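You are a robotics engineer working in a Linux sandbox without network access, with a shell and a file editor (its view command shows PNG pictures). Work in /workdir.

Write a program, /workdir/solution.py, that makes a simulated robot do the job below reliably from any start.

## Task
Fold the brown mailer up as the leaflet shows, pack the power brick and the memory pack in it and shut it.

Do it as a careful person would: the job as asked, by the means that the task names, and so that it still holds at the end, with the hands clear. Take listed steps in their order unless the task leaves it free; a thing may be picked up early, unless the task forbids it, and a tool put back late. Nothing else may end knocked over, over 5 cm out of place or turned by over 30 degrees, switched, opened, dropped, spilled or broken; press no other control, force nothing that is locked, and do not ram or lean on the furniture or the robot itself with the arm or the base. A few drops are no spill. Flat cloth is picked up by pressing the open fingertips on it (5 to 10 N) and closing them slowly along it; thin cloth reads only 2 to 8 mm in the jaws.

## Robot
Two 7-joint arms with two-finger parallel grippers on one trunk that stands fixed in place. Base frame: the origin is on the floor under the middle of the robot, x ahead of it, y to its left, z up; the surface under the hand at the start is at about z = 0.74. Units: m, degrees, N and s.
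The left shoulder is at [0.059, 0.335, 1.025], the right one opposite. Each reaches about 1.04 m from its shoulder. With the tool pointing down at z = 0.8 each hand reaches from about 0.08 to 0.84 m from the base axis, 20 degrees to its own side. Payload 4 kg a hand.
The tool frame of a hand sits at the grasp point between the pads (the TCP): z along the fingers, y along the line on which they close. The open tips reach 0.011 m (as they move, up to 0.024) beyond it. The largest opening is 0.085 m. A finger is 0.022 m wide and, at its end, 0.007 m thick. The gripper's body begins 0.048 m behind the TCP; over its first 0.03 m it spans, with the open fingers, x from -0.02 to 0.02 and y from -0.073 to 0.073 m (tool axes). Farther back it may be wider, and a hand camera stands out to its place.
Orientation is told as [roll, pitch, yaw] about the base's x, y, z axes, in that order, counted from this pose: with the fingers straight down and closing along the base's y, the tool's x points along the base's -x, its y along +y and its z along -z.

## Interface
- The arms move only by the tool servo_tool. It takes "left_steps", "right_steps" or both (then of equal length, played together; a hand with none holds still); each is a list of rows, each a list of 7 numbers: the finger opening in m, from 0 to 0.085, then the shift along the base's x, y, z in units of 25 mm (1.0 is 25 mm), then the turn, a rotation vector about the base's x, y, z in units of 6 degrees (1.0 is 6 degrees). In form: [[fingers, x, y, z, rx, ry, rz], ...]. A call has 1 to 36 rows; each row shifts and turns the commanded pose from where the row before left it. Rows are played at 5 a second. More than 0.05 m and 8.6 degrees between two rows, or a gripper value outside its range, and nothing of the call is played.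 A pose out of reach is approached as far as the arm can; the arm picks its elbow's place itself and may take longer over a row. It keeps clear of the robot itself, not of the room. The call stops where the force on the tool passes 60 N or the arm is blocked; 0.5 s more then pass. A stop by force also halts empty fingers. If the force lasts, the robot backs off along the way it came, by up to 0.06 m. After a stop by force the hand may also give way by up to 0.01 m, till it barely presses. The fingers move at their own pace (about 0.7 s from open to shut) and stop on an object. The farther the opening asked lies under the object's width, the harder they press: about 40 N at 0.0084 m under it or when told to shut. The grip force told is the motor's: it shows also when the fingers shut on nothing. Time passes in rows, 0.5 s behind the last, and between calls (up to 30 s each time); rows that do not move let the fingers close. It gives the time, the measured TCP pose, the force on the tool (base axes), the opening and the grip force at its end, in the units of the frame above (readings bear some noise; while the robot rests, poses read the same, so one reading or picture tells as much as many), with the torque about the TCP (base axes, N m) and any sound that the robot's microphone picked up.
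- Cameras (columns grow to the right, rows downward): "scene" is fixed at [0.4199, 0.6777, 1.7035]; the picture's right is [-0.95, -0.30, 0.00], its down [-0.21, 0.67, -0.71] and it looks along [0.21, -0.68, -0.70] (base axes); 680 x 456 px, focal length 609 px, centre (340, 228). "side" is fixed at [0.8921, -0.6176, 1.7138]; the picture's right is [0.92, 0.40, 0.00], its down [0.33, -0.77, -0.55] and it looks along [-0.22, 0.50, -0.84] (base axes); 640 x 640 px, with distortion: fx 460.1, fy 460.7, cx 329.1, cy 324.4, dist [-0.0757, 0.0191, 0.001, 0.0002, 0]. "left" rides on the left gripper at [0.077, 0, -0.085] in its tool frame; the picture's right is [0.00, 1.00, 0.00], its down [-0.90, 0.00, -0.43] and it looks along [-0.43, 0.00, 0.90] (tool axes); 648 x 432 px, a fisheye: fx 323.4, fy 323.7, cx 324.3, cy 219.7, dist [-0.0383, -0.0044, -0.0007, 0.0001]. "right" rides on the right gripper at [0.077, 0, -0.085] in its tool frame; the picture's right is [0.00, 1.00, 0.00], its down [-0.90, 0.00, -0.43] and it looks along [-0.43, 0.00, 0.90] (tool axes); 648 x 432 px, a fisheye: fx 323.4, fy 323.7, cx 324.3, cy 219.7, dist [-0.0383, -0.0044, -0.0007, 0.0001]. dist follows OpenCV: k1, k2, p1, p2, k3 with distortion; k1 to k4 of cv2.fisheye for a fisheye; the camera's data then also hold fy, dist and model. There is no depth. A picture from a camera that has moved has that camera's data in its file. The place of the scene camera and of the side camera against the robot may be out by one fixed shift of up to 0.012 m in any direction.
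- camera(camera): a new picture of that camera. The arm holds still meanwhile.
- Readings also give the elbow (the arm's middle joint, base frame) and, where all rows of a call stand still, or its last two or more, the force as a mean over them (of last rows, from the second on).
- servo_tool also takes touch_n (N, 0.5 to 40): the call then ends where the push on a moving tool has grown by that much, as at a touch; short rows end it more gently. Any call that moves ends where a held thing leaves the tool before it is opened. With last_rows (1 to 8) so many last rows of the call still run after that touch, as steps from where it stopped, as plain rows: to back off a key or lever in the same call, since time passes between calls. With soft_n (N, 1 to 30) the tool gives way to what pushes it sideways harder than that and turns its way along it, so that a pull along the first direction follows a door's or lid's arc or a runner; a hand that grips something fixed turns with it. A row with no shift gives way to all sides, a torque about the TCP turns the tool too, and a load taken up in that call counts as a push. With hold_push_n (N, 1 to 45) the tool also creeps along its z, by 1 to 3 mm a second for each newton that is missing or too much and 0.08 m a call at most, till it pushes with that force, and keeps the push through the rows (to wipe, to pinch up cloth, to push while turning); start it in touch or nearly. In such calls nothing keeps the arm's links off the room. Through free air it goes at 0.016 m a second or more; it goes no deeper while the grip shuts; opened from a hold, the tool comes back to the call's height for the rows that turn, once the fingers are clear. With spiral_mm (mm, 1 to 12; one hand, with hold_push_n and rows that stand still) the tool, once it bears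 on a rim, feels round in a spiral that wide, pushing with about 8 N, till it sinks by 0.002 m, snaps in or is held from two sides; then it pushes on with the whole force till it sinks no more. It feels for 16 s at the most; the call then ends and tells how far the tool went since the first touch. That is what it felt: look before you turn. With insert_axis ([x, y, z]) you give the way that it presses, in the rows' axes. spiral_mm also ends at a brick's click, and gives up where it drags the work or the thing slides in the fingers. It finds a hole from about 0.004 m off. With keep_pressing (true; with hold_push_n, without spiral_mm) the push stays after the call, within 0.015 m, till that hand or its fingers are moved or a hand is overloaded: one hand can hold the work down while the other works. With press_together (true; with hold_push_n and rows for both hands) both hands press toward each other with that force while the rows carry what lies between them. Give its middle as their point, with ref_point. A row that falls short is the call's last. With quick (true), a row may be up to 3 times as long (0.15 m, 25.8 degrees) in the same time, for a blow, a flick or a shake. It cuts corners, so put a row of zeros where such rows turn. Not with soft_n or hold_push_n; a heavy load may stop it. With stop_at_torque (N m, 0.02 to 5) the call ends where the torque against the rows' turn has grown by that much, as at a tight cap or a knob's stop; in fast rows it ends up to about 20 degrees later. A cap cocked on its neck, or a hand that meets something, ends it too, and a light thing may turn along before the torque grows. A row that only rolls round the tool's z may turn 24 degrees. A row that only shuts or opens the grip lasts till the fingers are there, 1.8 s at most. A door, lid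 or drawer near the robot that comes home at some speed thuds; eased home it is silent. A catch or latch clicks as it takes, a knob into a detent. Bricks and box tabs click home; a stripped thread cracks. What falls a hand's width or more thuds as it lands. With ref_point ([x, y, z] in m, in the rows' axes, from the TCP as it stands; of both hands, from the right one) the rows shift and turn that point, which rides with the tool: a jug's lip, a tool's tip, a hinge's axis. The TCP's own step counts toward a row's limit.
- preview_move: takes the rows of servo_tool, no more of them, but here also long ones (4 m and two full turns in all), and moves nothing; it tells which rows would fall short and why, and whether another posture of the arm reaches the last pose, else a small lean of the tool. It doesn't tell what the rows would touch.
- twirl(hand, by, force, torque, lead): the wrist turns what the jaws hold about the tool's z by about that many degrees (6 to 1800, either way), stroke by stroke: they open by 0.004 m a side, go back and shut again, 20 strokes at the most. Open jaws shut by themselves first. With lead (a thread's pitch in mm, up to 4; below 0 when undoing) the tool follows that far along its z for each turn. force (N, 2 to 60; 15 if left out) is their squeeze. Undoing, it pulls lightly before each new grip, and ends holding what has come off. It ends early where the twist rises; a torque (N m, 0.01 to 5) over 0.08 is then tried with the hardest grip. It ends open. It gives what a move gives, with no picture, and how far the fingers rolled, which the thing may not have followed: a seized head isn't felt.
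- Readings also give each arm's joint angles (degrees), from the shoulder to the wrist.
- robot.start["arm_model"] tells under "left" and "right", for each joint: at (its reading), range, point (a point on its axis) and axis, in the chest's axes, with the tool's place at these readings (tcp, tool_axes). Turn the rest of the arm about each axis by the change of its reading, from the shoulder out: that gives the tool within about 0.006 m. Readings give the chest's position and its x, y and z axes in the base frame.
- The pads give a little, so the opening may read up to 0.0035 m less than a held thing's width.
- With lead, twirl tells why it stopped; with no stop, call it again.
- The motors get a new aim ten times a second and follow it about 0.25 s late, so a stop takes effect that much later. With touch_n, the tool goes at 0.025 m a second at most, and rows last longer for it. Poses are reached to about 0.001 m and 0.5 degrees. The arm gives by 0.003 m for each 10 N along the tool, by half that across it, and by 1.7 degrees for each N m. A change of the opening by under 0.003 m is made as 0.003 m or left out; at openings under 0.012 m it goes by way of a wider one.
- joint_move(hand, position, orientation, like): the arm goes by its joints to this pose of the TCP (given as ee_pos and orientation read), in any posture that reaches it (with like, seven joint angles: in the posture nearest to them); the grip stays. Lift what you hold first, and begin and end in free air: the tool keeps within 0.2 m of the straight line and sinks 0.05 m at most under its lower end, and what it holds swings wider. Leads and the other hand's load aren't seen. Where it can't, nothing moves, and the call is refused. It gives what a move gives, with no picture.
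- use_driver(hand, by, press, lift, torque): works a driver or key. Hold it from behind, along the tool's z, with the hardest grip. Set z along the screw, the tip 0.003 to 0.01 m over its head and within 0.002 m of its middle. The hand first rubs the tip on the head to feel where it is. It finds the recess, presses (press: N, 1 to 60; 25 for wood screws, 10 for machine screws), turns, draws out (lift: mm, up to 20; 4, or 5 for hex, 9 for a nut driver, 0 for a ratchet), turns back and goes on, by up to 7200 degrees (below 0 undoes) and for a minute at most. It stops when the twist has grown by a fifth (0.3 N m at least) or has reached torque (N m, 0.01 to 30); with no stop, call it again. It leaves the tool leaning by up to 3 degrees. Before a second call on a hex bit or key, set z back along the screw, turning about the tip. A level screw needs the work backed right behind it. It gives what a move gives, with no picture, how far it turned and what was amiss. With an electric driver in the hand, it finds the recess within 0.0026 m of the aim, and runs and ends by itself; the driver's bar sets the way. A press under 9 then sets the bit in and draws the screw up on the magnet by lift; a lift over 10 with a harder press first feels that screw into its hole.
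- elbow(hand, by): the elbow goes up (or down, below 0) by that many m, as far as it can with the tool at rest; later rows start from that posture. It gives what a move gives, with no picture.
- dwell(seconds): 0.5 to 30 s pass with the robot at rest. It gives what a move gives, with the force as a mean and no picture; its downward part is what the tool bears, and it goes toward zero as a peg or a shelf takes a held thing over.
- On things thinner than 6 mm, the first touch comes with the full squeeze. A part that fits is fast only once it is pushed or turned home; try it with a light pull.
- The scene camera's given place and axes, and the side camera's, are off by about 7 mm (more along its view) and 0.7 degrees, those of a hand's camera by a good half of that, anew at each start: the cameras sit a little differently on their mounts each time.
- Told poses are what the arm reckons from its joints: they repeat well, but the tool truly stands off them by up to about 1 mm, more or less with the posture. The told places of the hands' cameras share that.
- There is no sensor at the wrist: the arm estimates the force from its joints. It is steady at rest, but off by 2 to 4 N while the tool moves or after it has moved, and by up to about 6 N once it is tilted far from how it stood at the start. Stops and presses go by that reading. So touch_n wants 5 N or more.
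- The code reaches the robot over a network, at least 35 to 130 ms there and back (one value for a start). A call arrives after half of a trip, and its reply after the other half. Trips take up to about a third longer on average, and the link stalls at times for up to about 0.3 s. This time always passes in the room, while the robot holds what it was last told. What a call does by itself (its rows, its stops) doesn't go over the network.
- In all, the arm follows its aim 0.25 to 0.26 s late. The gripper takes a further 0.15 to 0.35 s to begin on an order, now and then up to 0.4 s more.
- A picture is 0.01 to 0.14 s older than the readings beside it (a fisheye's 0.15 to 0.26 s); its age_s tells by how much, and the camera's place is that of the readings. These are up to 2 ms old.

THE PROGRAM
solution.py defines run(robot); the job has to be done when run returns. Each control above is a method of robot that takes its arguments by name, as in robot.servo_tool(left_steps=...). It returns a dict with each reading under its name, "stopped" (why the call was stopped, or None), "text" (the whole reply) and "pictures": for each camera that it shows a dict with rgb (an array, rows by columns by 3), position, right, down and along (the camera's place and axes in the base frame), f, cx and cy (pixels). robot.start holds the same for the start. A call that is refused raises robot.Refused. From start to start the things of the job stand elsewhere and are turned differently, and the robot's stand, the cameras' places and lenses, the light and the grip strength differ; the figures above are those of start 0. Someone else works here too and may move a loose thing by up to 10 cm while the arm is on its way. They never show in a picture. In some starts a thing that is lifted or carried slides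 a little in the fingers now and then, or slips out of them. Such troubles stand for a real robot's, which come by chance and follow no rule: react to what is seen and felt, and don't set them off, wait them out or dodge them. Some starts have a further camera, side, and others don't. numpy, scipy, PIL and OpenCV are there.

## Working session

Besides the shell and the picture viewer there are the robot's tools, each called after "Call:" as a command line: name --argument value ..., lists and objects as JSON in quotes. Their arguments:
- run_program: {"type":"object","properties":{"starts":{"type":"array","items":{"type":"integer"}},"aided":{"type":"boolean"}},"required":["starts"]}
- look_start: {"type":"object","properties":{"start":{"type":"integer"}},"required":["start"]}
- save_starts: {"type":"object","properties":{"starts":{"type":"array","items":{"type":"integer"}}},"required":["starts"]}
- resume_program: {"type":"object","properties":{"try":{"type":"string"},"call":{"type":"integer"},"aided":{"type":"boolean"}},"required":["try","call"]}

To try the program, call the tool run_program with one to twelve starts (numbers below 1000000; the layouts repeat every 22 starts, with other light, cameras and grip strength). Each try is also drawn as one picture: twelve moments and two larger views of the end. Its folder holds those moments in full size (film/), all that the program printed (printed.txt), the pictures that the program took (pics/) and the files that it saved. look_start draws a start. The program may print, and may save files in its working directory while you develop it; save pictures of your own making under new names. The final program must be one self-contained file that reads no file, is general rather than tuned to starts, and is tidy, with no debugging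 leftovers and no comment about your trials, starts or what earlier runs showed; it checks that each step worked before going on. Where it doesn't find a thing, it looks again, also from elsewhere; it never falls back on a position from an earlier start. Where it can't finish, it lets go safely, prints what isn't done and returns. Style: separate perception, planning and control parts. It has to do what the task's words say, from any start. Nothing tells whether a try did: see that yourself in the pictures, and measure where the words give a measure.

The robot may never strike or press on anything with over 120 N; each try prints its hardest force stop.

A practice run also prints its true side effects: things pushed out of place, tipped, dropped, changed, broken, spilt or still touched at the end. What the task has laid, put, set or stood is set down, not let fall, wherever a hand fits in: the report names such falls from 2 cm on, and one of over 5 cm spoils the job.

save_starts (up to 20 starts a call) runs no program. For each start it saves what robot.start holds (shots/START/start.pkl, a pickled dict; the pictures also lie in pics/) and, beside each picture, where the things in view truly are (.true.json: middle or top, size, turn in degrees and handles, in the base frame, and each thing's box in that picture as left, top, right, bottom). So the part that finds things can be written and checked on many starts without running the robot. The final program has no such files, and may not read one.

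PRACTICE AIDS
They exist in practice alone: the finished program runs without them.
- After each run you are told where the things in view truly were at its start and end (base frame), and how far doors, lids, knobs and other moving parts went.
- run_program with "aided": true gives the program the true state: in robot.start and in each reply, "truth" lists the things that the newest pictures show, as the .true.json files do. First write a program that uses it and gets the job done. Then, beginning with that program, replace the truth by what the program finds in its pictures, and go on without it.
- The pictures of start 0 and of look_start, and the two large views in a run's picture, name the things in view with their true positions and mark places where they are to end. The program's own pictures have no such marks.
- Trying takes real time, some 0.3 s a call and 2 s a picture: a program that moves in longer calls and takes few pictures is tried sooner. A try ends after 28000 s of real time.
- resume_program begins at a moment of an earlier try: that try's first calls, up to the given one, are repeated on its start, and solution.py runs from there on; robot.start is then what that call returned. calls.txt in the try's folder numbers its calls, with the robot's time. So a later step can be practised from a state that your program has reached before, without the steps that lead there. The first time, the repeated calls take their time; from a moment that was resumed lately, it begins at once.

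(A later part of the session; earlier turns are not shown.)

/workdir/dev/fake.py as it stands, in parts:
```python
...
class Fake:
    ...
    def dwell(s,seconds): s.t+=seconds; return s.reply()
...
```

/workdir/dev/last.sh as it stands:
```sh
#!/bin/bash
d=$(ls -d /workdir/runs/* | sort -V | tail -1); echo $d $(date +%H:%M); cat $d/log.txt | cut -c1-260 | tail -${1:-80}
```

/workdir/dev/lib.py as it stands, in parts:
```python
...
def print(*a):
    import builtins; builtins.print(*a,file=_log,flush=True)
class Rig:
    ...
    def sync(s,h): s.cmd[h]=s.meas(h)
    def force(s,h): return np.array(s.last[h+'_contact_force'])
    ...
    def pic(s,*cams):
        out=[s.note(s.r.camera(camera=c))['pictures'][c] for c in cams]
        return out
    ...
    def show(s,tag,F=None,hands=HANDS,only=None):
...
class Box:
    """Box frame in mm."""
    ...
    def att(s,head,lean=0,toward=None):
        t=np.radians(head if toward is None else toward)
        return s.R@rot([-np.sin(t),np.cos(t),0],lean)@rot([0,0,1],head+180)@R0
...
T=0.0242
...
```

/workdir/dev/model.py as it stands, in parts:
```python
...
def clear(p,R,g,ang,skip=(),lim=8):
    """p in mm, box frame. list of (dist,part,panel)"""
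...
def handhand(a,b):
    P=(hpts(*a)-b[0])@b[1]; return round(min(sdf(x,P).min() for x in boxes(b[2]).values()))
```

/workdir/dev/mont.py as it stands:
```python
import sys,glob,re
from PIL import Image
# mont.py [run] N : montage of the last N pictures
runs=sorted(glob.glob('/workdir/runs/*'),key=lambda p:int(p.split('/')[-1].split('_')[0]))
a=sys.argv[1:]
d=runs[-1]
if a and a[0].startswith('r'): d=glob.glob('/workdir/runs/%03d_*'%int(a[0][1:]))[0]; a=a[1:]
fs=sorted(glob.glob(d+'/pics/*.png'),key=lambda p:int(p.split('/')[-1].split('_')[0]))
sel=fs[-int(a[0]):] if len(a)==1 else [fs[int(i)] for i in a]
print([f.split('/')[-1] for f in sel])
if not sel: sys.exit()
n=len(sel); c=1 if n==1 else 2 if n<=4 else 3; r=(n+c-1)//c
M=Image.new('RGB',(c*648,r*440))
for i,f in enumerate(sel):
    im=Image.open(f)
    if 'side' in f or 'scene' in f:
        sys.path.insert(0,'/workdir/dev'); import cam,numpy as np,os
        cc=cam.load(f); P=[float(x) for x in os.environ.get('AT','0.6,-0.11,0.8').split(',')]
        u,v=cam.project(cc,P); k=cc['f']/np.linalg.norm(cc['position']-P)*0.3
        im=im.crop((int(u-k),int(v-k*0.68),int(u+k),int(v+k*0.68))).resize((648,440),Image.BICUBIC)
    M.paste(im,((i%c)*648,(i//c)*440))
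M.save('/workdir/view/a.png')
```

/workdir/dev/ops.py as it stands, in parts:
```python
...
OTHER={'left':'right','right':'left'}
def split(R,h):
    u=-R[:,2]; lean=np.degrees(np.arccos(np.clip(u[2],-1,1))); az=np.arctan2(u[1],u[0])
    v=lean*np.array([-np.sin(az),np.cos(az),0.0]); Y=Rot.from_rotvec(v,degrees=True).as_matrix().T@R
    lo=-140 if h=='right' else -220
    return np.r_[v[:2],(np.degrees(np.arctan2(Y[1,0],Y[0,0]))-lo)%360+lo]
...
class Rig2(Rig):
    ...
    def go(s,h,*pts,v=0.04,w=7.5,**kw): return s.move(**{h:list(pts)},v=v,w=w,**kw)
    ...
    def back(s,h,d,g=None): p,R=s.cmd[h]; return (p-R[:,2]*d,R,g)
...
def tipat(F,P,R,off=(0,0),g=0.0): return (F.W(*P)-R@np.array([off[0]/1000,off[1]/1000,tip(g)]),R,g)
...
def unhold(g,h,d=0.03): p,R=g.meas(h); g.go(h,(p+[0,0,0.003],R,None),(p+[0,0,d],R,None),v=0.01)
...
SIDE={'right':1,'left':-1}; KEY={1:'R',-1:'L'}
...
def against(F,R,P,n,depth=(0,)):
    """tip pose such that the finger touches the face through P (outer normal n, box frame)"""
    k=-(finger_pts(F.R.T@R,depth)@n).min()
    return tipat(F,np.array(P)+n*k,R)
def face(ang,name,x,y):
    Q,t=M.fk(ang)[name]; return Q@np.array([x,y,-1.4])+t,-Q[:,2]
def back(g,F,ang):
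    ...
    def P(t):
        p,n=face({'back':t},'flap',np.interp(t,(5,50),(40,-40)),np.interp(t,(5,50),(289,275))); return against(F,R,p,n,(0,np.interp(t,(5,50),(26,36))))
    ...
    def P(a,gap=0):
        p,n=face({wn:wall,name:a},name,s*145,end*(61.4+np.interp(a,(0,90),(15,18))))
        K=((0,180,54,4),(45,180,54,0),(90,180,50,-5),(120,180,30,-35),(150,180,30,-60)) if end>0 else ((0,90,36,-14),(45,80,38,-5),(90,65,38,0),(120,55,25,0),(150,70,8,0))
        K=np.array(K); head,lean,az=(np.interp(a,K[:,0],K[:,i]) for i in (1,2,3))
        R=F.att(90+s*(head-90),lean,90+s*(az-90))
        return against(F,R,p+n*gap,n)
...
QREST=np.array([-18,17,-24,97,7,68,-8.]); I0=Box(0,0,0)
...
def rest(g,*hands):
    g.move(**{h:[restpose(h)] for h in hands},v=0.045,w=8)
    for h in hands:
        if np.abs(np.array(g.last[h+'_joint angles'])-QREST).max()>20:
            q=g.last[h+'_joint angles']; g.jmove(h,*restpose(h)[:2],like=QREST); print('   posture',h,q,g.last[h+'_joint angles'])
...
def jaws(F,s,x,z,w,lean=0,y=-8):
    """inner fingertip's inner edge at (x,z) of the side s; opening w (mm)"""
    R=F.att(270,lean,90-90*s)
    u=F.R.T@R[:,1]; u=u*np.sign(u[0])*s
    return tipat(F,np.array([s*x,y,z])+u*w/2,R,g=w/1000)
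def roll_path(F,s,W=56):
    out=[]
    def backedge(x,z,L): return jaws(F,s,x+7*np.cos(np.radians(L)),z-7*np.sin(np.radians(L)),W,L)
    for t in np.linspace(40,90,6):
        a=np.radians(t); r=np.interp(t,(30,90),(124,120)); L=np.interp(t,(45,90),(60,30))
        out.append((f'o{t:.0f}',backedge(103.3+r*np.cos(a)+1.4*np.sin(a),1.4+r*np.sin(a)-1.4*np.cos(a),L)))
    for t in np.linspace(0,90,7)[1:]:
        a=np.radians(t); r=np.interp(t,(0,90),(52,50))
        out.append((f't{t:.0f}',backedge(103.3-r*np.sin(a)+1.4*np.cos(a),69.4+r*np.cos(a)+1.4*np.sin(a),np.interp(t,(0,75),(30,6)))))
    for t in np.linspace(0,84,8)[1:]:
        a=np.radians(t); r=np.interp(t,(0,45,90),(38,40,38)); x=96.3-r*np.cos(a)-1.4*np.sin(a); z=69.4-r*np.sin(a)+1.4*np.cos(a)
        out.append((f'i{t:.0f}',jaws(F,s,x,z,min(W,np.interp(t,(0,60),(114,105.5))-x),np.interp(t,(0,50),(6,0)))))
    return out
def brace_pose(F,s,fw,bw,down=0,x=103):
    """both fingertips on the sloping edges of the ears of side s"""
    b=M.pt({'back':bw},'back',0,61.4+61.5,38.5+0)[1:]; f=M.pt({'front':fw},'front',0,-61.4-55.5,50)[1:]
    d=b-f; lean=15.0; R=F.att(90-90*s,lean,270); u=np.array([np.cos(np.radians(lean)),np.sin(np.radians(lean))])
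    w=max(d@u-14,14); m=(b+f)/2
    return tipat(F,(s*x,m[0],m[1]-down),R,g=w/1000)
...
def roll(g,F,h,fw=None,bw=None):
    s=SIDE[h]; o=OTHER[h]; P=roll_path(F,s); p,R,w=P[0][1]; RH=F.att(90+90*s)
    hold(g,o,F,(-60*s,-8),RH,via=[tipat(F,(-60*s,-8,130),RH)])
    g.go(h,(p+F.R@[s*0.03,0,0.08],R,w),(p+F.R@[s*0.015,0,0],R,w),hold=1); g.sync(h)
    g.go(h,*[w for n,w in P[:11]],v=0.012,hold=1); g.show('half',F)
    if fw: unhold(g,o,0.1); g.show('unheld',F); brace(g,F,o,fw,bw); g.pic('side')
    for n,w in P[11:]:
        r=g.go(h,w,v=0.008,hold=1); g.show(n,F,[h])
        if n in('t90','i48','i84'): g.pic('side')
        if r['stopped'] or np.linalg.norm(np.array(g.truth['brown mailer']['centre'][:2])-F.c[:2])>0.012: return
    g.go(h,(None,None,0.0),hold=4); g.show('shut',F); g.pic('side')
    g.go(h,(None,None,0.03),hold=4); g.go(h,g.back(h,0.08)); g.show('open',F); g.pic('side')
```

```bash
cd /workdir; dev/last.sh; AT=0.55,0.0,0.8 python dev/mont.py 3
```

```text
/workdir/runs/042_start0 02:44
[0] 419s start: L(-101.9,5.8,80.4) f(2,-0,8) g35 R(90.4,-8.4,61.3) f(0,1,3) g31 M(0,0,1;-90,0) LBE=87 LFE=84 LOW=45 RBE=90 RFE=90 RIW=47 ROW=89 RWT=98
[1] 420s al36: R(87.2,-7.8,55.9) f(-1,-2,4) g37 M(0,0,1;-90,0) FW=87 LBE=87 LFE=84 LOW=45 RBE=90 RFE=90 RIW=44 ROW=90 RWT=98
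[2] 421s al30: R(87.1,-7.6,46.8) f(-1,-1,4) g37 M(0,0,1;-90,0) FW=87 LBE=87 LFE=84 LOW=45 RBE=90 RFE=90 RIW=50 ROW=90 RWT=98
[3] 422s al24: R(88.4,-7.3,39.7) f(1,0,6) g34 M(0,0,1;-90,0) FW=87 LBE=87 LFE=84 LOW=45 RBE=90 RFE=90 RIW=56 ROW=90 RWT=98
[4] 423s al20: R(90.3,-8.2,36.4) f(-0,-0,5) g31 M(0,0,1;-90,0) FW=87 LBE=87 LFE=84 LOW=45 RBE=90 RFE=90 RIW=60 ROW=90 RWT=99
[6] 425s w26 8.0: R(91.4,-8.2,36.7) f(-2,-0,2) g28 M(0,0,2;-90,0) FW=87 LBE=87 LFE=84 LOW=45 RBE=90 RFE=90 RIW=64 ROW=90 RWT=97
[7] 427s w21 8.2: R(93.5,-7.3,37.3) f(-1,1,3) g24 M(0,1,1;-90,0) FW=87 LBE=87 LFE=84 LOW=44 RBE=90 RFE=90 RIW=79 ROW=89 RWT=87
[8] 428s w16 11.7: R(97.0,-7.6,38.3) f(0,-1,3) g18 M(1,1,1;-90,0) FW=87 LBE=87 LFE=83 LOW=42 RBE=90 RFE=90 RIW=94 ROW=89 RWT=76
[9] 430s w11 5.9: R(99.0,-7.4,38.4) f(-3,-0,4) g13 M(0,1,1;-90,0) FW=87 LBE=87 LFE=83 LOW=41 RBE=90 RFE=90 RIW=106 ROW=90 RWT=70
[10] 432s w6 10.6: R(100.2,-7.4,38.4) f(-2,-0,5) g9 M(0,1,1;-90,0) FW=87 LBE=87 LFE=83 LOW=41 RBE=90 RFE=90 RIW=109 ROW=90 RWT=71
[11] 434s w0 40.4: R(100.3,-7.4,38.3) f(2,-1,8) g9 M(0,1,1;-90,0) FW=87 LBE=87 LFE=83 LOW=41 RBE=90 RFE=90 RIW=108 ROW=90 RWT=72
[14] 438s open: L(-102.0,5.8,80.3) f(1,-1,7) g35 R(99.4,-7.8,136.7) f(1,1,-0) g30 M(0,1,1;-90,0) LBE=87 LFE=83 LOW=41 RBE=90 RFE=90 RIW=101 ROW=90 RWT=78
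['210_side.png', '217_side.png', '221_side.png']
```

View /workdir/view/a.png

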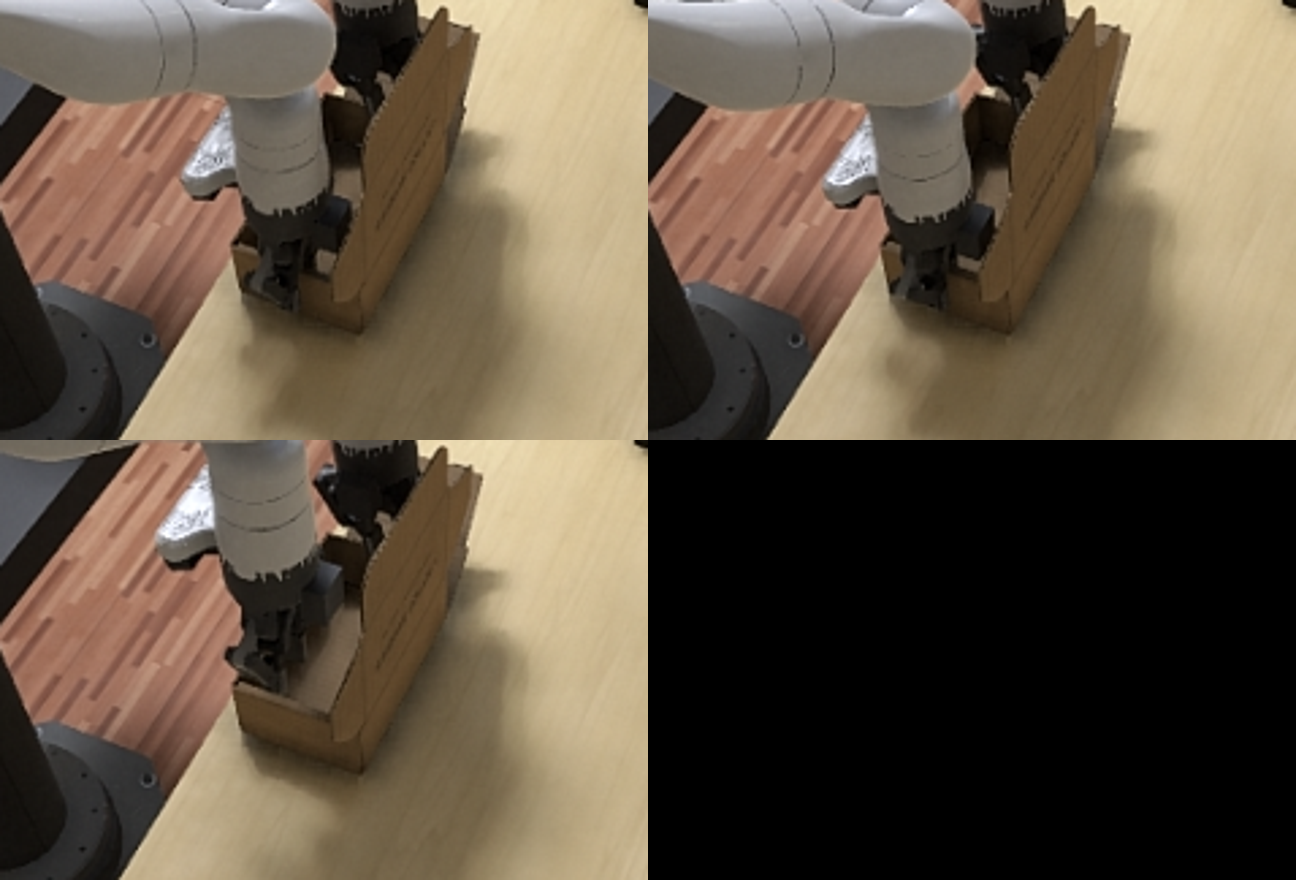

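```bash
cd /workdir; python - <<'E'
s=open('dev/ops.py').read()
a=s.index("    for t in np.linspace(0,84,8)[1:]:"); b=s.index("def brace_pose")
s=s[:a]+'''    for t,r in ((12,40),(24,41),(36,43),(48,46),(56,50),(62,55),(68,59)):
        a=np.radians(t); x=96.4-r*np.cos(a)-1.4*np.sin(a); z=68.4-r*np.sin(a)+1.4*np.cos(a)
        out.append((f'i{t:.0f}',jaws(F,s,x,z,min(W,np.interp(t,(0,60),(114,105.5))-x),np.interp(t,(0,50),(6,0)))))
    for w in (26,21,16,11,0): out.append((f'w{w}',jaws(F,s,104.7-max(w,10),13,max(w,10))[:2]+(w/1000,)))
    return out
'''+s[b:]
a=s.index("    for n,w in P[11:]:")
s=s[:a]+'''    g.go(h,*[w for n,w in P[11:18]],v=0.006,hold=1); g.show('down',F,[h])
    g.go(h,*[w for n,w in P[18:] for _ in range(2)],hold=3); g.show('shut',F,[h])
    g.go(h,(None,None,0.03),hold=4); g.go(h,g.back(h,0.085)); g.show('open',F,[h]); seat(g,F,h); unhold(g,o,0.13)
def seat(g,F,h):
    s=SIDE[h]; R=F.att(270)
    g.go(h,tipat(F,(s*97,-8,90),R),hold=3); g.go(h,tipat(F,(s*97,-8,76),R),hold=1); g.sync(h)
    for z in (68,62,56): g.go(h,tipat(F,(s*97,-8,z),R),v=0.005,hold=2); g.show('seat',F,[h])
    g.go(h,tipat(F,(s*97,-8,130),R)); g.show('seated',F,[h])
'''
open('dev/ops.py','w').write(s)
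E
cat > solution.py <<'E'
import sys; sys.path.insert(0,'/workdir/dev')
from ops import *
from lib import print
def run(robot):
    g=Rig2(robot); g.g['left']=0.034; F=Box(0.552,0.039,-90)
    g.strict=False; g.show('start',F)
    seat(g,F,'right'); unhold(g,'left',0.13); g.show('free',F); rest(g,'left','right'); g.show('rest',F); g.pic('side')
    roll(g,F,'left'); rest(g,'left','right'); g.show('rest',F); g.pic('side','scene')
E
tail -3 runs/042_start0/calls.txt
```

```text
174 436.2 s servo_tool
175 437.5 s servo_tool
176 437.6 s camera
```

Call:
resume_program --try "042_start0" --call 175 --aided true

```text
start 0: the program ran to its end; ended at 504 s after 29 calls; force stops 0; side effects: none; picture: runs/043_start0/film.png
truly, at the start (base frame, m): brown mailer middle [0.594, -0.115, 0.741], turned -87.0 degrees; power brick middle [0.768, 0.203, 0.752], turned 158.0 degrees; brown mailer inside top [0.598, -0.114, 0.743], turned -87.0 degrees; memory pack middle [0.815, -0.488, 0.749], turned 138.0 degrees; brown mailer right inner wall middle [0.604, -0.326, 0.741], turned to 0.0 degrees (shut 90.0, open 0.0); brown mailer right wall top middle [0.602, -0.289, 0.741], turned to 0.0 degrees (shut 90.0, open 0.0); brown mailer right front ear middle [0.506, -0.246, 0.741], turned to -0.0 degrees (shut 90.0, open 0.0); brown mailer right outer wall middle [0.6, -0.252, 0.741], turned to 0.0 degrees (shut 90.0, open 0.0); brown mailer right back ear middle [0.694, -0.238, 0.741], turned to 0.0 degrees (shut 90.0, open 0.0); brown mailer front wall middle [0.499, -0.119, 0.741], turned to 0.0 degrees (shut 90.0, open 0.0); brown mailer right lid wing middle [0.789, -0.223, 0.741], turned to 0.0 degrees (shut 90.0, open 0.0)
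truly, at the end (base frame, m): brown mailer middle [0.552, 0.039, 0.741], turned -90.0 degrees; power brick middle [0.761, 0.471, 0.752], turned -180.0 degrees; brown mailer inside top [0.556, 0.039, 0.743], turned -90.0 degrees; memory pack middle [0.815, -0.488, 0.749], turned 138.0 degrees; brown mailer left lid wing middle [0.613, 0.157, 0.87], turned to -0.4 degrees (shut 90.0, open 0.0); brown mailer left wall top middle [0.552, 0.139, 0.809], turned to 93.2 degrees (shut 90.0, open 0.0); brown mailer left front ear middle [0.518, 0.139, 0.774], turned to 89.5 degrees (shut 90.0, open 0.0); brown mailer left outer wall middle [0.552, 0.143, 0.776], turned to 89.6 degrees (shut 90.0, open 0.0); brown mailer left inner wall middle [0.552, 0.136, 0.776], turned to 86.2 degrees (shut 90.0, open 0.0); brown mailer left back ear middle [0.586, 0.139, 0.774], turned to 89.6 degrees (shut 90.0, open 0.0); brown mailer right lid wing middle [0.614, -0.078, 0.87], turned to 0.0 degrees (shut 90.0, open 0.0); brown mailer tuck flap middle [0.614, 0.039, 0.96], turned to 1.1 degrees (shut 90.0, open 0.0); brown mailer right wall top middle [0.553, -0.061, 0.809], turned to 92.9 degrees (shut 90.0, open 0.0); brown mailer lid middle [0.613, 0.039, 0.869], turned to -1.3 degrees (shut 90.0, open 0.0); brown mailer right outer wall middle [0.553, -0.064, 0.776], turned to 89.6 degrees (shut 90.0, open 0.0); brown mailer right inner wall middle [0.553, -0.057, 0.776], turned to 86.5 degrees (shut 90.0, open 0.0)
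truly, parts that move: brown mailer right inner wall turns from 90 (shut) to 0 (open) degrees: 0 at the start, 0 to 108.8 on the way, 86.5 at the end; brown mailer right wall top turns from 90 (shut) to 0 (open) degrees: 0 at the start, 0 to 98.7 on the way, 92.9 at the end; brown mailer right front ear turns from 90 (shut) to 0 (open) degrees: -0 at the start, -0 to 90 on the way, 89.5 at the end; brown mailer right outer wall turns from 90 (shut) to 0 (open) degrees: 0 at the start, 0 to 90.4 on the way, 89.6 at the end; brown mailer right back ear turns from 90 (shut) to 0 (open) degrees: 0 at the start, 0 to 0 on the way, 0 at the end; brown mailer front wall turns from 90 (shut) to 0 (open) degrees: 0 at the start, 0 to 89.4 on the way, 89.4 at the end; brown mailer right lid wing turns from 90 (shut) to 0 (open) degrees: 0 at the start, 0 to 0 on the way, 0 at the end; brown mailer left back ear turns from 90 (shut) to 0 (open) degrees: 87.1 at the start, 87.1 to 90 on the way, 89.6 at the end
```

```bash
cd /workdir; dev/last.sh; AT=0.55,0.03,0.8 python dev/mont.py 3
```

```text
/workdir/runs/043_start0 02:47
[0] 438s start: L(-101.8,4.8,80.3) f(1,-1,7) g35 R(99.5,-8.9,136.9) f(1,1,-0) g30 M(0,0,1;-90,0) LBE=87 LFE=83 LOW=41 RFE=90 RIW=101 ROW=90 RWT=78
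   !  heard: click, click
[3] 442s seat: R(96.8,-7.9,95.5) f(-1,-1,8) g0 M(0,0,1;-90,0) LBE=87 LFE=83 LOW=41 RFE=90 RIW=98 ROW=90 RWT=81
[4] 443s seat: R(96.1,-7.6,95.1) f(-0,-2,16) g0 M(0,0,1;-90,0) LBE=87 LFE=83 LOW=41 RFE=90 RIW=97 ROW=90 RWT=83
[5] 444s seat: R(95.7,-7.6,93.7) f(2,-5,24) g0 M(0,0,1;-90,0) LBE=87 LFE=83 LOW=41 RFE=90 RIW=86 ROW=90 RWT=94
[6] 445s seated: R(97.5,-7.7,154.5) f(-1,0,1) g0 M(0,0,1;-90,0) LBE=87 LFE=83 LOW=41 RFE=90 RIW=86 ROW=90 RWT=93
[7] 449s free: L(-102.6,3.2,207.1) f(1,-1,-1) g34 R(97.3,-7.6,154.1) f(-1,0,2) g0 M(0,0,1;-90,0) BW=91 FW=88 RFE=90 RIW=86 ROW=90 RWT=93
[8] 454s rest: L(-291.0,-93.7,257.1) f(3,-0,1) g0 R(368.6,-93.1,260.4) f(-2,1,2) g0 M(0,0,1;-90,0) LBE=87 LFE=83 LOW=41 RFE=90 ROW=90 RWT=93
[15] 475s half: L(-91.9,-7.9,100.8) f(1,-1,4) g56 R(59.7,-7.7,26.4) f(-1,-1,24) g0 M(0,0,1;-90,0) BW=91 FW=88 LBE=90 LFE=90 LIW=13 LOW=90 LWT=62 RFE=90 RIW=86 ROW=90 RWT=93
[16] 478s down: L(-87.4,-7.5,44.6) f(1,1,4) g36 M(0,0,1;-90,0) BW=91 FW=88 LBE=90 LFE=90 LIW=52 LOW=89 LWT=98 RFE=90 RIW=86 ROW=90 RWT=93
[17] 482s shut: L(-100.5,-8.4,39.2) f(1,-2,4) g9 M(0,0,1;-90,0) BW=91 FW=87 LBE=90 LFE=90 LIW=109 LOW=90 LWT=71 RFE=90 RIW=86 ROW=90 RWT=93
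[19] 487s open: L(-99.5,-7.8,121.8) f(1,0,0) g30 M(0,0,1;-90,0) BW=91 FW=88 LBE=90 LFE=90 LIW=102 LOW=90 LWT=78 RFE=90 RIW=86 ROW=90 RWT=93
   !  heard: click, click
[22] 490s seat: L(-96.7,-7.6,95.5) f(-0,-2,5) g0 M(0,0,1;-90,0) BW=91 FW=89 LBE=90 LFE=90 LIW=98 LOW=90 LWT=81 RFE=90 RIW=86 ROW=90 RWT=93
[23] 492s seat: L(-95.8,-7.8,94.3) f(-1,-5,16) g0 M(0,0,1;-90,0) BW=91 FW=89 LBE=90 LFE=90 LIW=92 LOW=90 LWT=88 RFE=90 RIW=86 ROW=90 RWT=93
[24] 493s seat: L(-95.6,-7.8,93.7) f(-1,-7,24) g0 M(0,0,1;-90,0) BW=91 FW=89 LBE=90 LFE=90 LIW=86 LOW=90 LWT=94 RFE=90 RIW=86 ROW=90 RWT=93
[25] 494s seated: L(-97.1,-7.7,154.5) f(1,-1,1) g0 M(0,0,1;-90,0) BW=91 FW=89 LFE=90 LIW=86 LOW=90 LWT=93 RFE=90 RIW=86 ROW=90 RWT=93
[27] 503s rest: L(-290.9,-93.0,259.9) f(3,-0,-0) g0 R(368.1,-92.5,260.1) f(0,-1,1) g0 M(0,0,1;-90,0) LBE=90 LFE=90 LIW=86 LOW=90 LWT=93 RFE=90 ROW=90 RWT=93
['231_side.png', '252_side.png', '253_scene.png']
```

View /workdir/view/a.png

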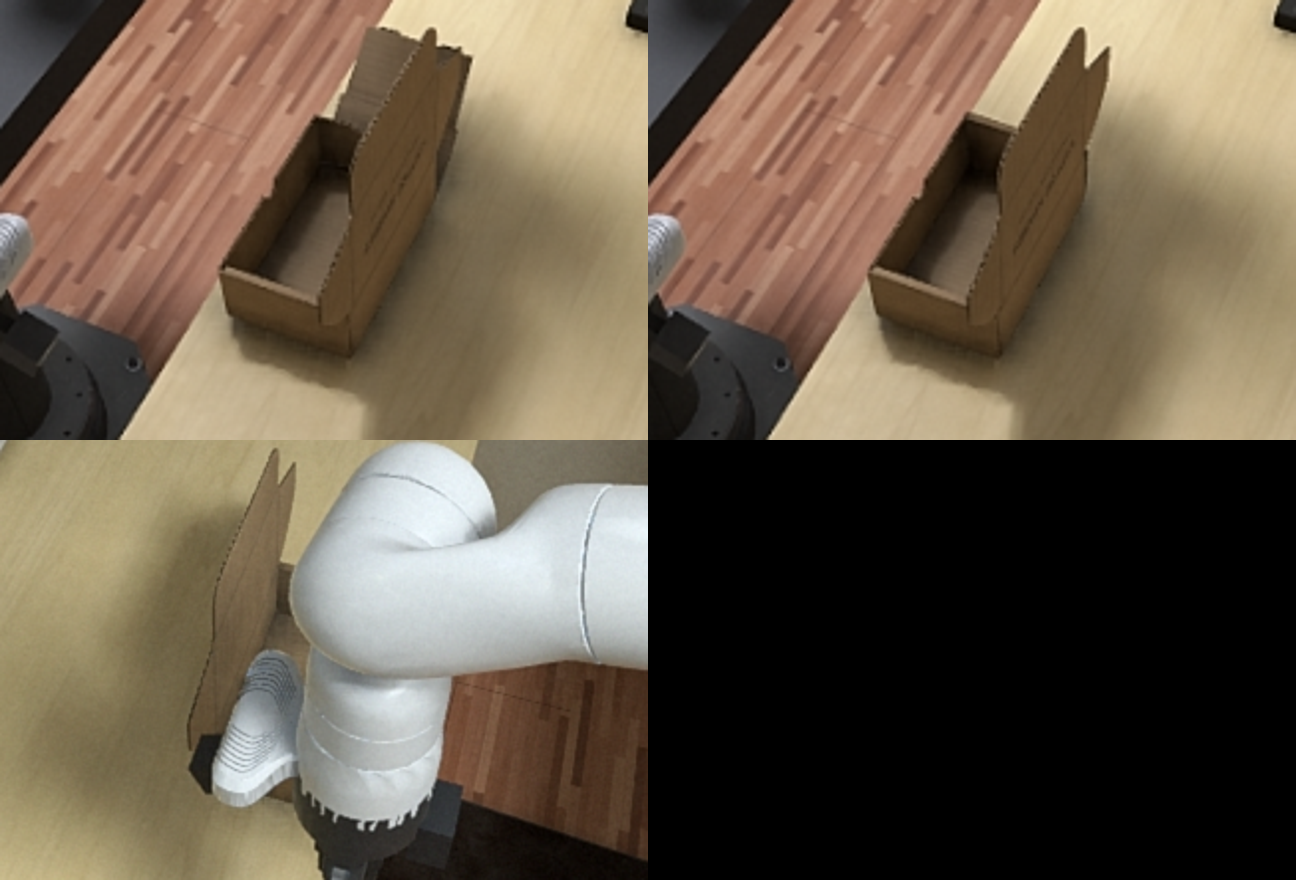

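```bash
cd /workdir; cat >> dev/ops.py <<'E'
def item_pose(F,head,w,z=0,lean=20,at=(0,0)):
    """F: frame of the item; tip 8 mm over what it stands on"""
    return tipat(F,(*at,8+z),F.att(head,lean),g=w/1000)
def pack(g,F,h,name,X):
    t=g.truth[name]; W=t['size'][1]*1000; yaw=t['yaw']+(180 if np.cos(np.radians(t['yaw']))>0 else 0); I=Box(*t['centre'][:2],yaw)
    lift=lambda P,d,w=None:(P[0]+[0,0,d],P[1],w)
    P=item_pose(I,0,W)
    g.go(h,lift(P,0.12,0.08),hold=1); g.sync(h); g.go(h,lift(P,0,0.08),v=0.02); g.go(h,(None,None,W/1000-0.009),hold=4); g.show('grip',F,[h])
    Q=item_pose(F,270,W,2.8,at=(X,6))
    g.go(h,lift(P,0.16),v=0.03); g.go(h,(Q[0]+F.R@[0,-0.06,0.16],Q[1],None),(Q[0]+F.R@[0,-0.004,0.075],Q[1],None),hold=1); g.sync(h)
    g.go(h,lift(Q,0.01),v=0.02); g.go(h,lift(Q,0),v=0.005,hold=1); g.show('set',F,[h])
    g.go(h,(None,None,W/1000+0.007),hold=4); g.go(h,g.back(h,0.13),v=0.025)
    t=g.truth[name]; print(name,np.round(F.R.T@(np.array(t['centre'])-F.c)*1000),t['yaw'])
def wing_path(F,s,lid=0):
    name='wing'+KEY[s]
    def P(a,gap=0):
        p,n=face({'back':90,'lid':lid,name:a},name,s*(92.2+np.interp(a,(0,90,165),(42,42,46))),129.5+52)
        K=np.array(((0,90,35,10),(45,60,35,-10),(90,10,35,-40),(130,-20,38,-65),(165,-20,42,-80))); head,lean,az=(np.interp(a,K[:,0],K[:,i]) for i in (1,2,3))
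        R=F.att(90+s*(head-90),lean,90+s*(az-90))
        return against(F,R,p+n*gap,n,(0,14))
    return P
def hold_top(g,h,F,xy,R,z=69.4,fz=25):
    p=tipat(F,(*xy,z),R)[0]; g.go(h,(p+[0,0,0.07],R,0.0),(p+[0,0,0.012],R,0.0),hold=1); g.sync(h); f0=g.force(h)
    p=p-[0,0,0.008]; g.go(h,(p,R,None),v=0.006,hold=2)
    for i in range(2): f=g.force(h)-f0; p=p+np.r_[f[:2]/2.0,-(fz-f[2])/1.6]/1000; g.go(h,(p,R,None),v=0.005,hold=2)
def wing(g,F,h,top=160):
    s=SIDE[h]; o=OTHER[h]; RH=F.att(90+90*s,20,90+90*s)
    hold_top(g,o,F,(-55*s,-63),RH); g.show('held',F)
    P=wing_path(F,s); p,R,_=P(0,15)
    g.go(h,(p+F.R@[s*0.08,0,0.05],R,0.0),(p+F.R@[s*0.04,0,0.0],R,0.0),(p,R,0.0),hold=1); g.sync(h)
    for a in np.linspace(0,top,9)[1:]: g.go(h,P(a-top/16),P(a),v=0.012,hold=1); g.show(f'w{a:.0f}',F,[h])
    g.dwell(4); g.show('over',F,[h]); g.pic('side')
    g.go(h,*[P(a) for a in np.linspace(top,75,9)],v=0.015); g.go(h,g.back(h,0.1)); unhold(g,o,0.1); g.show('free',F)
E
cat > /tmp/t.py <<'E'
import sys; sys.path.insert(0,'/workdir/dev')
import ops,lib; from ops import *; from fake import Fake; from builtins import print
F=Box(0,0,0,0)
def chk(w,ang,skip=(),lim=10): return M.clear(w[0]*1000,w[1],w[2]*1000,ang,skip,lim)
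A={k:90 for k in 'front back fearR fearL bearR bearL outerR outerL topR topL innerR innerL'.split()}
for W,X in ((42,-35),(52,27)): print(W,chk(item_pose(F,270,W+7,2.8,at=(X,6)),A))
RH=F.att(180,20,180); hp=tipat(F,(-55,-63,69),RH); print(chk(hp,A))
P=wing_path(F,1)
for a in range(0,166,15):
    w=P(a); print(a,np.round(w[0]*1000),chk(w,dict(A,wingR=a)),M.handhand((w[0]*1000,w[1],0),(hp[0]*1000,hp[1],0)))
ops.print=lib.print=lambda *a:None
r=Fake(q=QREST); g=Rig2(r); F=Box(0.552,0.039,-90); wing(g,F,'right'); rest(g,'left','right'); wing(g,F,'left')
E
python /tmp/t.py; tail -3 runs/043_start0/calls.txt
```

```text
42 [(-5, 'knuck', 'innerL'), (-5, 'knuck', 'topL'), (-3, 'knuck', 'fearL'), (-2, 'knuck', 'outerL'), (5, 'pad', 'base'), (7, 'link', 'bearL')]
52 [(-3, 'knuck', 'innerR'), (-3, 'knuck', 'topR'), (1, 'knuck', 'fearR'), (4, 'knuck', 'outerR'), (5, 'pad', 'base'), (10, 'link', 'bearR')]
[(-3, 'pad', 'front')]
0 [148.  76. 141.] [(0, 'pad', 'wingR')] 194
15 [150.  63. 141.] [(0, 'pad', 'wingR')] 190
30 [149.  51. 141.] [(0, 'pad', 'wingR')] 184
45 [145.  38. 141.] [(0, 'pad', 'wingR')] 178
60 [137.  26. 141.] [(0, 'pad', 'wingR')] 172
75 [127.  17. 141.] [(0, 'pad', 'wingR')] 162
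90 [115.  10. 141.] [(1, 'pad', 'wingR')] 147
105 [102.   6. 141.] [(1, 'pad', 'wingR')] 125
120 [ 88.   5. 141.] [(1, 'pad', 'wingR')] 103
135 [ 75.   8. 140.] [(1, 'pad', 'wingR')] 83
150 [ 63.  14. 140.] [(2, 'pad', 'wingR')] 65
165 [ 53.  23. 139.] [(1, 'pad', 'wingR')] 48
  ## right err 0 margin 31(j4) q6 4 post 0.34 arm 0.28 y 0.34 [  5  32 -21 114 -49   4 -60] wing:221
  ## right err 0 margin 29(j4) q6 -8 post 0.34 arm 0.25 y 0.34 [ 16  31 -17 116 -59  -8 -69] wing:221
  ## right err 0 margin 29(j4) q6 -16 post 0.33 arm 0.22 y 0.34 [ 27  32 -11 115 -70 -16 -71] wing:221
  ## right err 0 margin 31(j4) q6 -23 post 0.31 arm 0.20 y 0.33 [ 35  35  -8 112 -79 -23 -64] wing:221
  ## right err 0 margin 29(j4) q6 -23 post 0.31 arm 0.32 y 0.36 [ -6  36 -26 107 -34  18 -46] wing:223
  ## left err 0 margin 28(j4) q6 6 post 0.34 arm 0.28 y 0.39 [-12  32 -29 117 -51   6 -47] wing:221
  ## left err 0 margin 24(j4) q6 -12 post 0.34 arm 0.25 y 0.38 [-10  33 -38 121 -60 -12 -56] wing:221
  ## left err 0 margin 23(j4) q6 -26 post 0.34 arm 0.22 y 0.37 [ -3  35 -40 122 -63 -26 -64] wing:221
  ## left err 0 margin 24(j4) q6 -35 post 0.34 arm 0.20 y 0.34 [  5  37 -37 120 -66 -35 -63] wing:221
  ## left err 0 margin 23(j4) q6 -35 post 0.34 arm 0.32 y 0.40 [-16  35 -25 109 -39  24 -32] wing:223
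202 503.4 s servo_tool
203 503.4 s camera
204 503.6 s camera
```

```bash
cd /workdir; python - <<'E'
s=open('dev/ops.py').read()
s=s.replace("def item_pose(F,head,w,z=0,lean=20,","def item_pose(F,head,w,z=0,lean=18,")
s=s.replace("def pack(g,F,h,name,X):","def pack(g,F,h,name,X,push=0):")
s=s.replace("    t=g.truth[name]; print(name,","""    if push:
        R=F.att(270,12); x0=X-W/2-16
        g.go(h,tipat(F,(x0,4,80),R),hold=3); g.go(h,tipat(F,(x0,4,10),R),v=0.025); g.go(h,tipat(F,(push-W/2-7,4,10),R),v=0.01); g.go(h,tipat(F,(push-W/2-12,4,10),R),tipat(F,(push-W/2-12,-20,130),R))
    t=g.truth[name]; print(name,""")
open('dev/ops.py','w').write(s)
E
cat > solution.py <<'E'
import sys; sys.path.insert(0,'/workdir/dev')
from ops import *
from lib import print
def run(robot):
    g=Rig2(robot); F=Box(0.552,0.039,-90)
    g.strict=False; g.show('start',F)
    g.truth.setdefault('power brick',dict(centre=[0.761,0.471,0.752],size=[0.096,0.042,0.024],yaw=-180,n=0)); g.truth.setdefault('memory pack',dict(centre=[0.815,-0.488,0.749],size=[0.09,0.052,0.018],yaw=138,n=0))
    pack(g,F,'right','memory pack',16,44); rest(g,'right'); pack(g,F,'left','power brick',-16); rest(g,'left'); g.pic('side')
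    wing(g,F,'right'); rest(g,'left','right'); g.show('rest',F); g.pic('side')
E
```

```text
(no output)
```

Call:
resume_program --try "043_start0" --call 202 --aided true

```text
start 0: the program ran to its end; ended at 606 s after 45 calls; force stops 0; side effects: mailer on the floor; picture: runs/044_start0/film.png
truly, at the start (base frame, m): brown mailer middle [0.594, -0.115, 0.741], turned -87.0 degrees; power brick middle [0.768, 0.203, 0.752], turned 158.0 degrees; brown mailer inside top [0.598, -0.114, 0.743], turned -87.0 degrees; memory pack middle [0.815, -0.488, 0.749], turned 138.0 degrees; brown mailer right inner wall middle [0.604, -0.326, 0.741], turned to 0.0 degrees (shut 90.0, open 0.0); brown mailer right wall top middle [0.602, -0.289, 0.741], turned to 0.0 degrees (shut 90.0, open 0.0); brown mailer right front ear middle [0.506, -0.246, 0.741], turned to -0.0 degrees (shut 90.0, open 0.0); brown mailer right outer wall middle [0.6, -0.252, 0.741], turned to 0.0 degrees (shut 90.0, open 0.0); brown mailer right back ear middle [0.694, -0.238, 0.741], turned to 0.0 degrees (shut 90.0, open 0.0); brown mailer front wall middle [0.499, -0.119, 0.741], turned to 0.0 degrees (shut 90.0, open 0.0); brown mailer right lid wing middle [0.789, -0.223, 0.741], turned to 0.0 degrees (shut 90.0, open 0.0)
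truly, at the end (base frame, m): brown mailer middle [0.412, 0.092, 0.106], turned -109.0 degrees; power brick middle [0.56, 0.053, 0.761], turned 180.0 degrees; memory pack middle [0.564, 0.008, 0.749], turned 180.0 degrees
truly, parts that move: brown mailer right inner wall turns from 90 (shut) to 0 (open) degrees: 0 at the start, 0 to 100.9 on the way, 86.7 at the end; brown mailer right wall top turns from 90 (shut) to 0 (open) degrees: 0 at the start, 0 to 94 on the way, 92.7 at the end; brown mailer right front ear turns from 90 (shut) to 0 (open) degrees: -0 at the start, -0 to 90 on the way, 89.5 at the end; brown mailer right outer wall turns from 90 (shut) to 0 (open) degrees: 0 at the start, 0 to 90.4 on the way, 89.6 at the end; brown mailer right back ear turns from 90 (shut) to 0 (open) degrees: 0 at the start, 0 to 90 on the way, 89.6 at the end; brown mailer front wall turns from 90 (shut) to 0 (open) degrees: 0 at the start, 0 to 89.5 on the way, 89.5 at the end; brown mailer right lid wing turns from 90 (shut) to 0 (open) degrees: 0 at the start, -1.7 to 14.3 on the way, 0.4 at the end; brown mailer left back ear turns from 90 (shut) to 0 (open) degrees: 87.2 at the start, 87.2 to 90 on the way, 89.6 at the end
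```

```bash
cd /workdir; dev/last.sh | sed -E 's/ (L|R)(BE|FE|IW|OW|WT)=[0-9]+//g'; AT=0.55,0.03,0.82 python dev/mont.py 3
```

```text
/workdir/runs/044_start0 02:55
[0] 503s start: L(-290.7,-92.9,260.0) f(3,-0,-0) g0 R(368.3,-92.4,260.3) f(0,-1,1) g0 M(0,0,1;-90,0)
[3] 512s grip: R(523.5,257.4,28.0) f(-1,-1,1) g51 M(0,0,1;-90,0) BW=91 FW=89
[7] 521s set: R(15.2,2.4,37.2) f(0,2,11) g51 M(-151,-60,1;-81,0) BW=91 FW=89
memory pack [28. 11.  9.] 179.0
[17] 548s grip: L(-432.2,201.4,28.8) f(2,-0,0) g42 M(-127,-79,1;-70,0) BW=90 lid=6
   !  heard: thud
[21] 556s set: L(-15.3,1.0,45.6) f(-3,-4,22) g42 M(-53,-140,-634;-109,69) 
power brick [-14.   8.  21.] 180.0
[29] 576s held: L(-64.2,-62.9,52.5) f(-1,1,1) g0 R(369.7,-91.4,259.9) f(-0,0,0) g0 M(-53,-140,-634;-109,69) 
[31] 580s w20: R(150.2,59.6,141.6) f(-1,-0,1) g0 M(-53,-140,-634;-109,69) 
[32] 581s w40: R(147.4,42.6,141.5) f(-2,0,1) g0 M(-53,-140,-634;-109,69) 
[33] 583s w60: R(137.4,26.7,141.0) f(-0,-0,1) g0 M(-53,-140,-634;-109,69) 
[34] 585s w80: R(122.8,14.5,141.6) f(-1,1,0) g0 M(-53,-140,-634;-109,69) 
[35] 586s w100: R(106.1,8.2,141.4) f(-1,1,1) g0 M(-53,-140,-634;-109,69) 
[36] 588s w120: R(88.7,5.4,140.6) f(-2,-0,2) g0 M(-53,-140,-634;-109,69) 
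[37] 589s w140: R(71.4,9.3,139.7) f(-1,-1,1) g0 M(-53,-140,-634;-109,69) 
[38] 590s w160: R(56.7,20.4,139.4) f(-0,-0,2) g0 M(-53,-140,-634;-109,69) 
[39] 595s over: R(56.6,20.3,139.5) f(-1,-0,2) g0 M(-53,-140,-634;-109,69) 
[43] 603s free: L(-64.3,-63.0,152.5) f(1,0,-1) g0 R(176.4,-11.8,222.9) f(-1,0,2) g0 M(-53,-140,-634;-109,69) 
[44] 606s rest: L(-291.2,-91.7,260.8) f(3,-1,0) g0 R(368.1,-92.0,260.6) f(-1,0,2) g0 M(-53,-140,-634;-109,69) 
['279_side.png', '295_side.png', '301_side.png']
```

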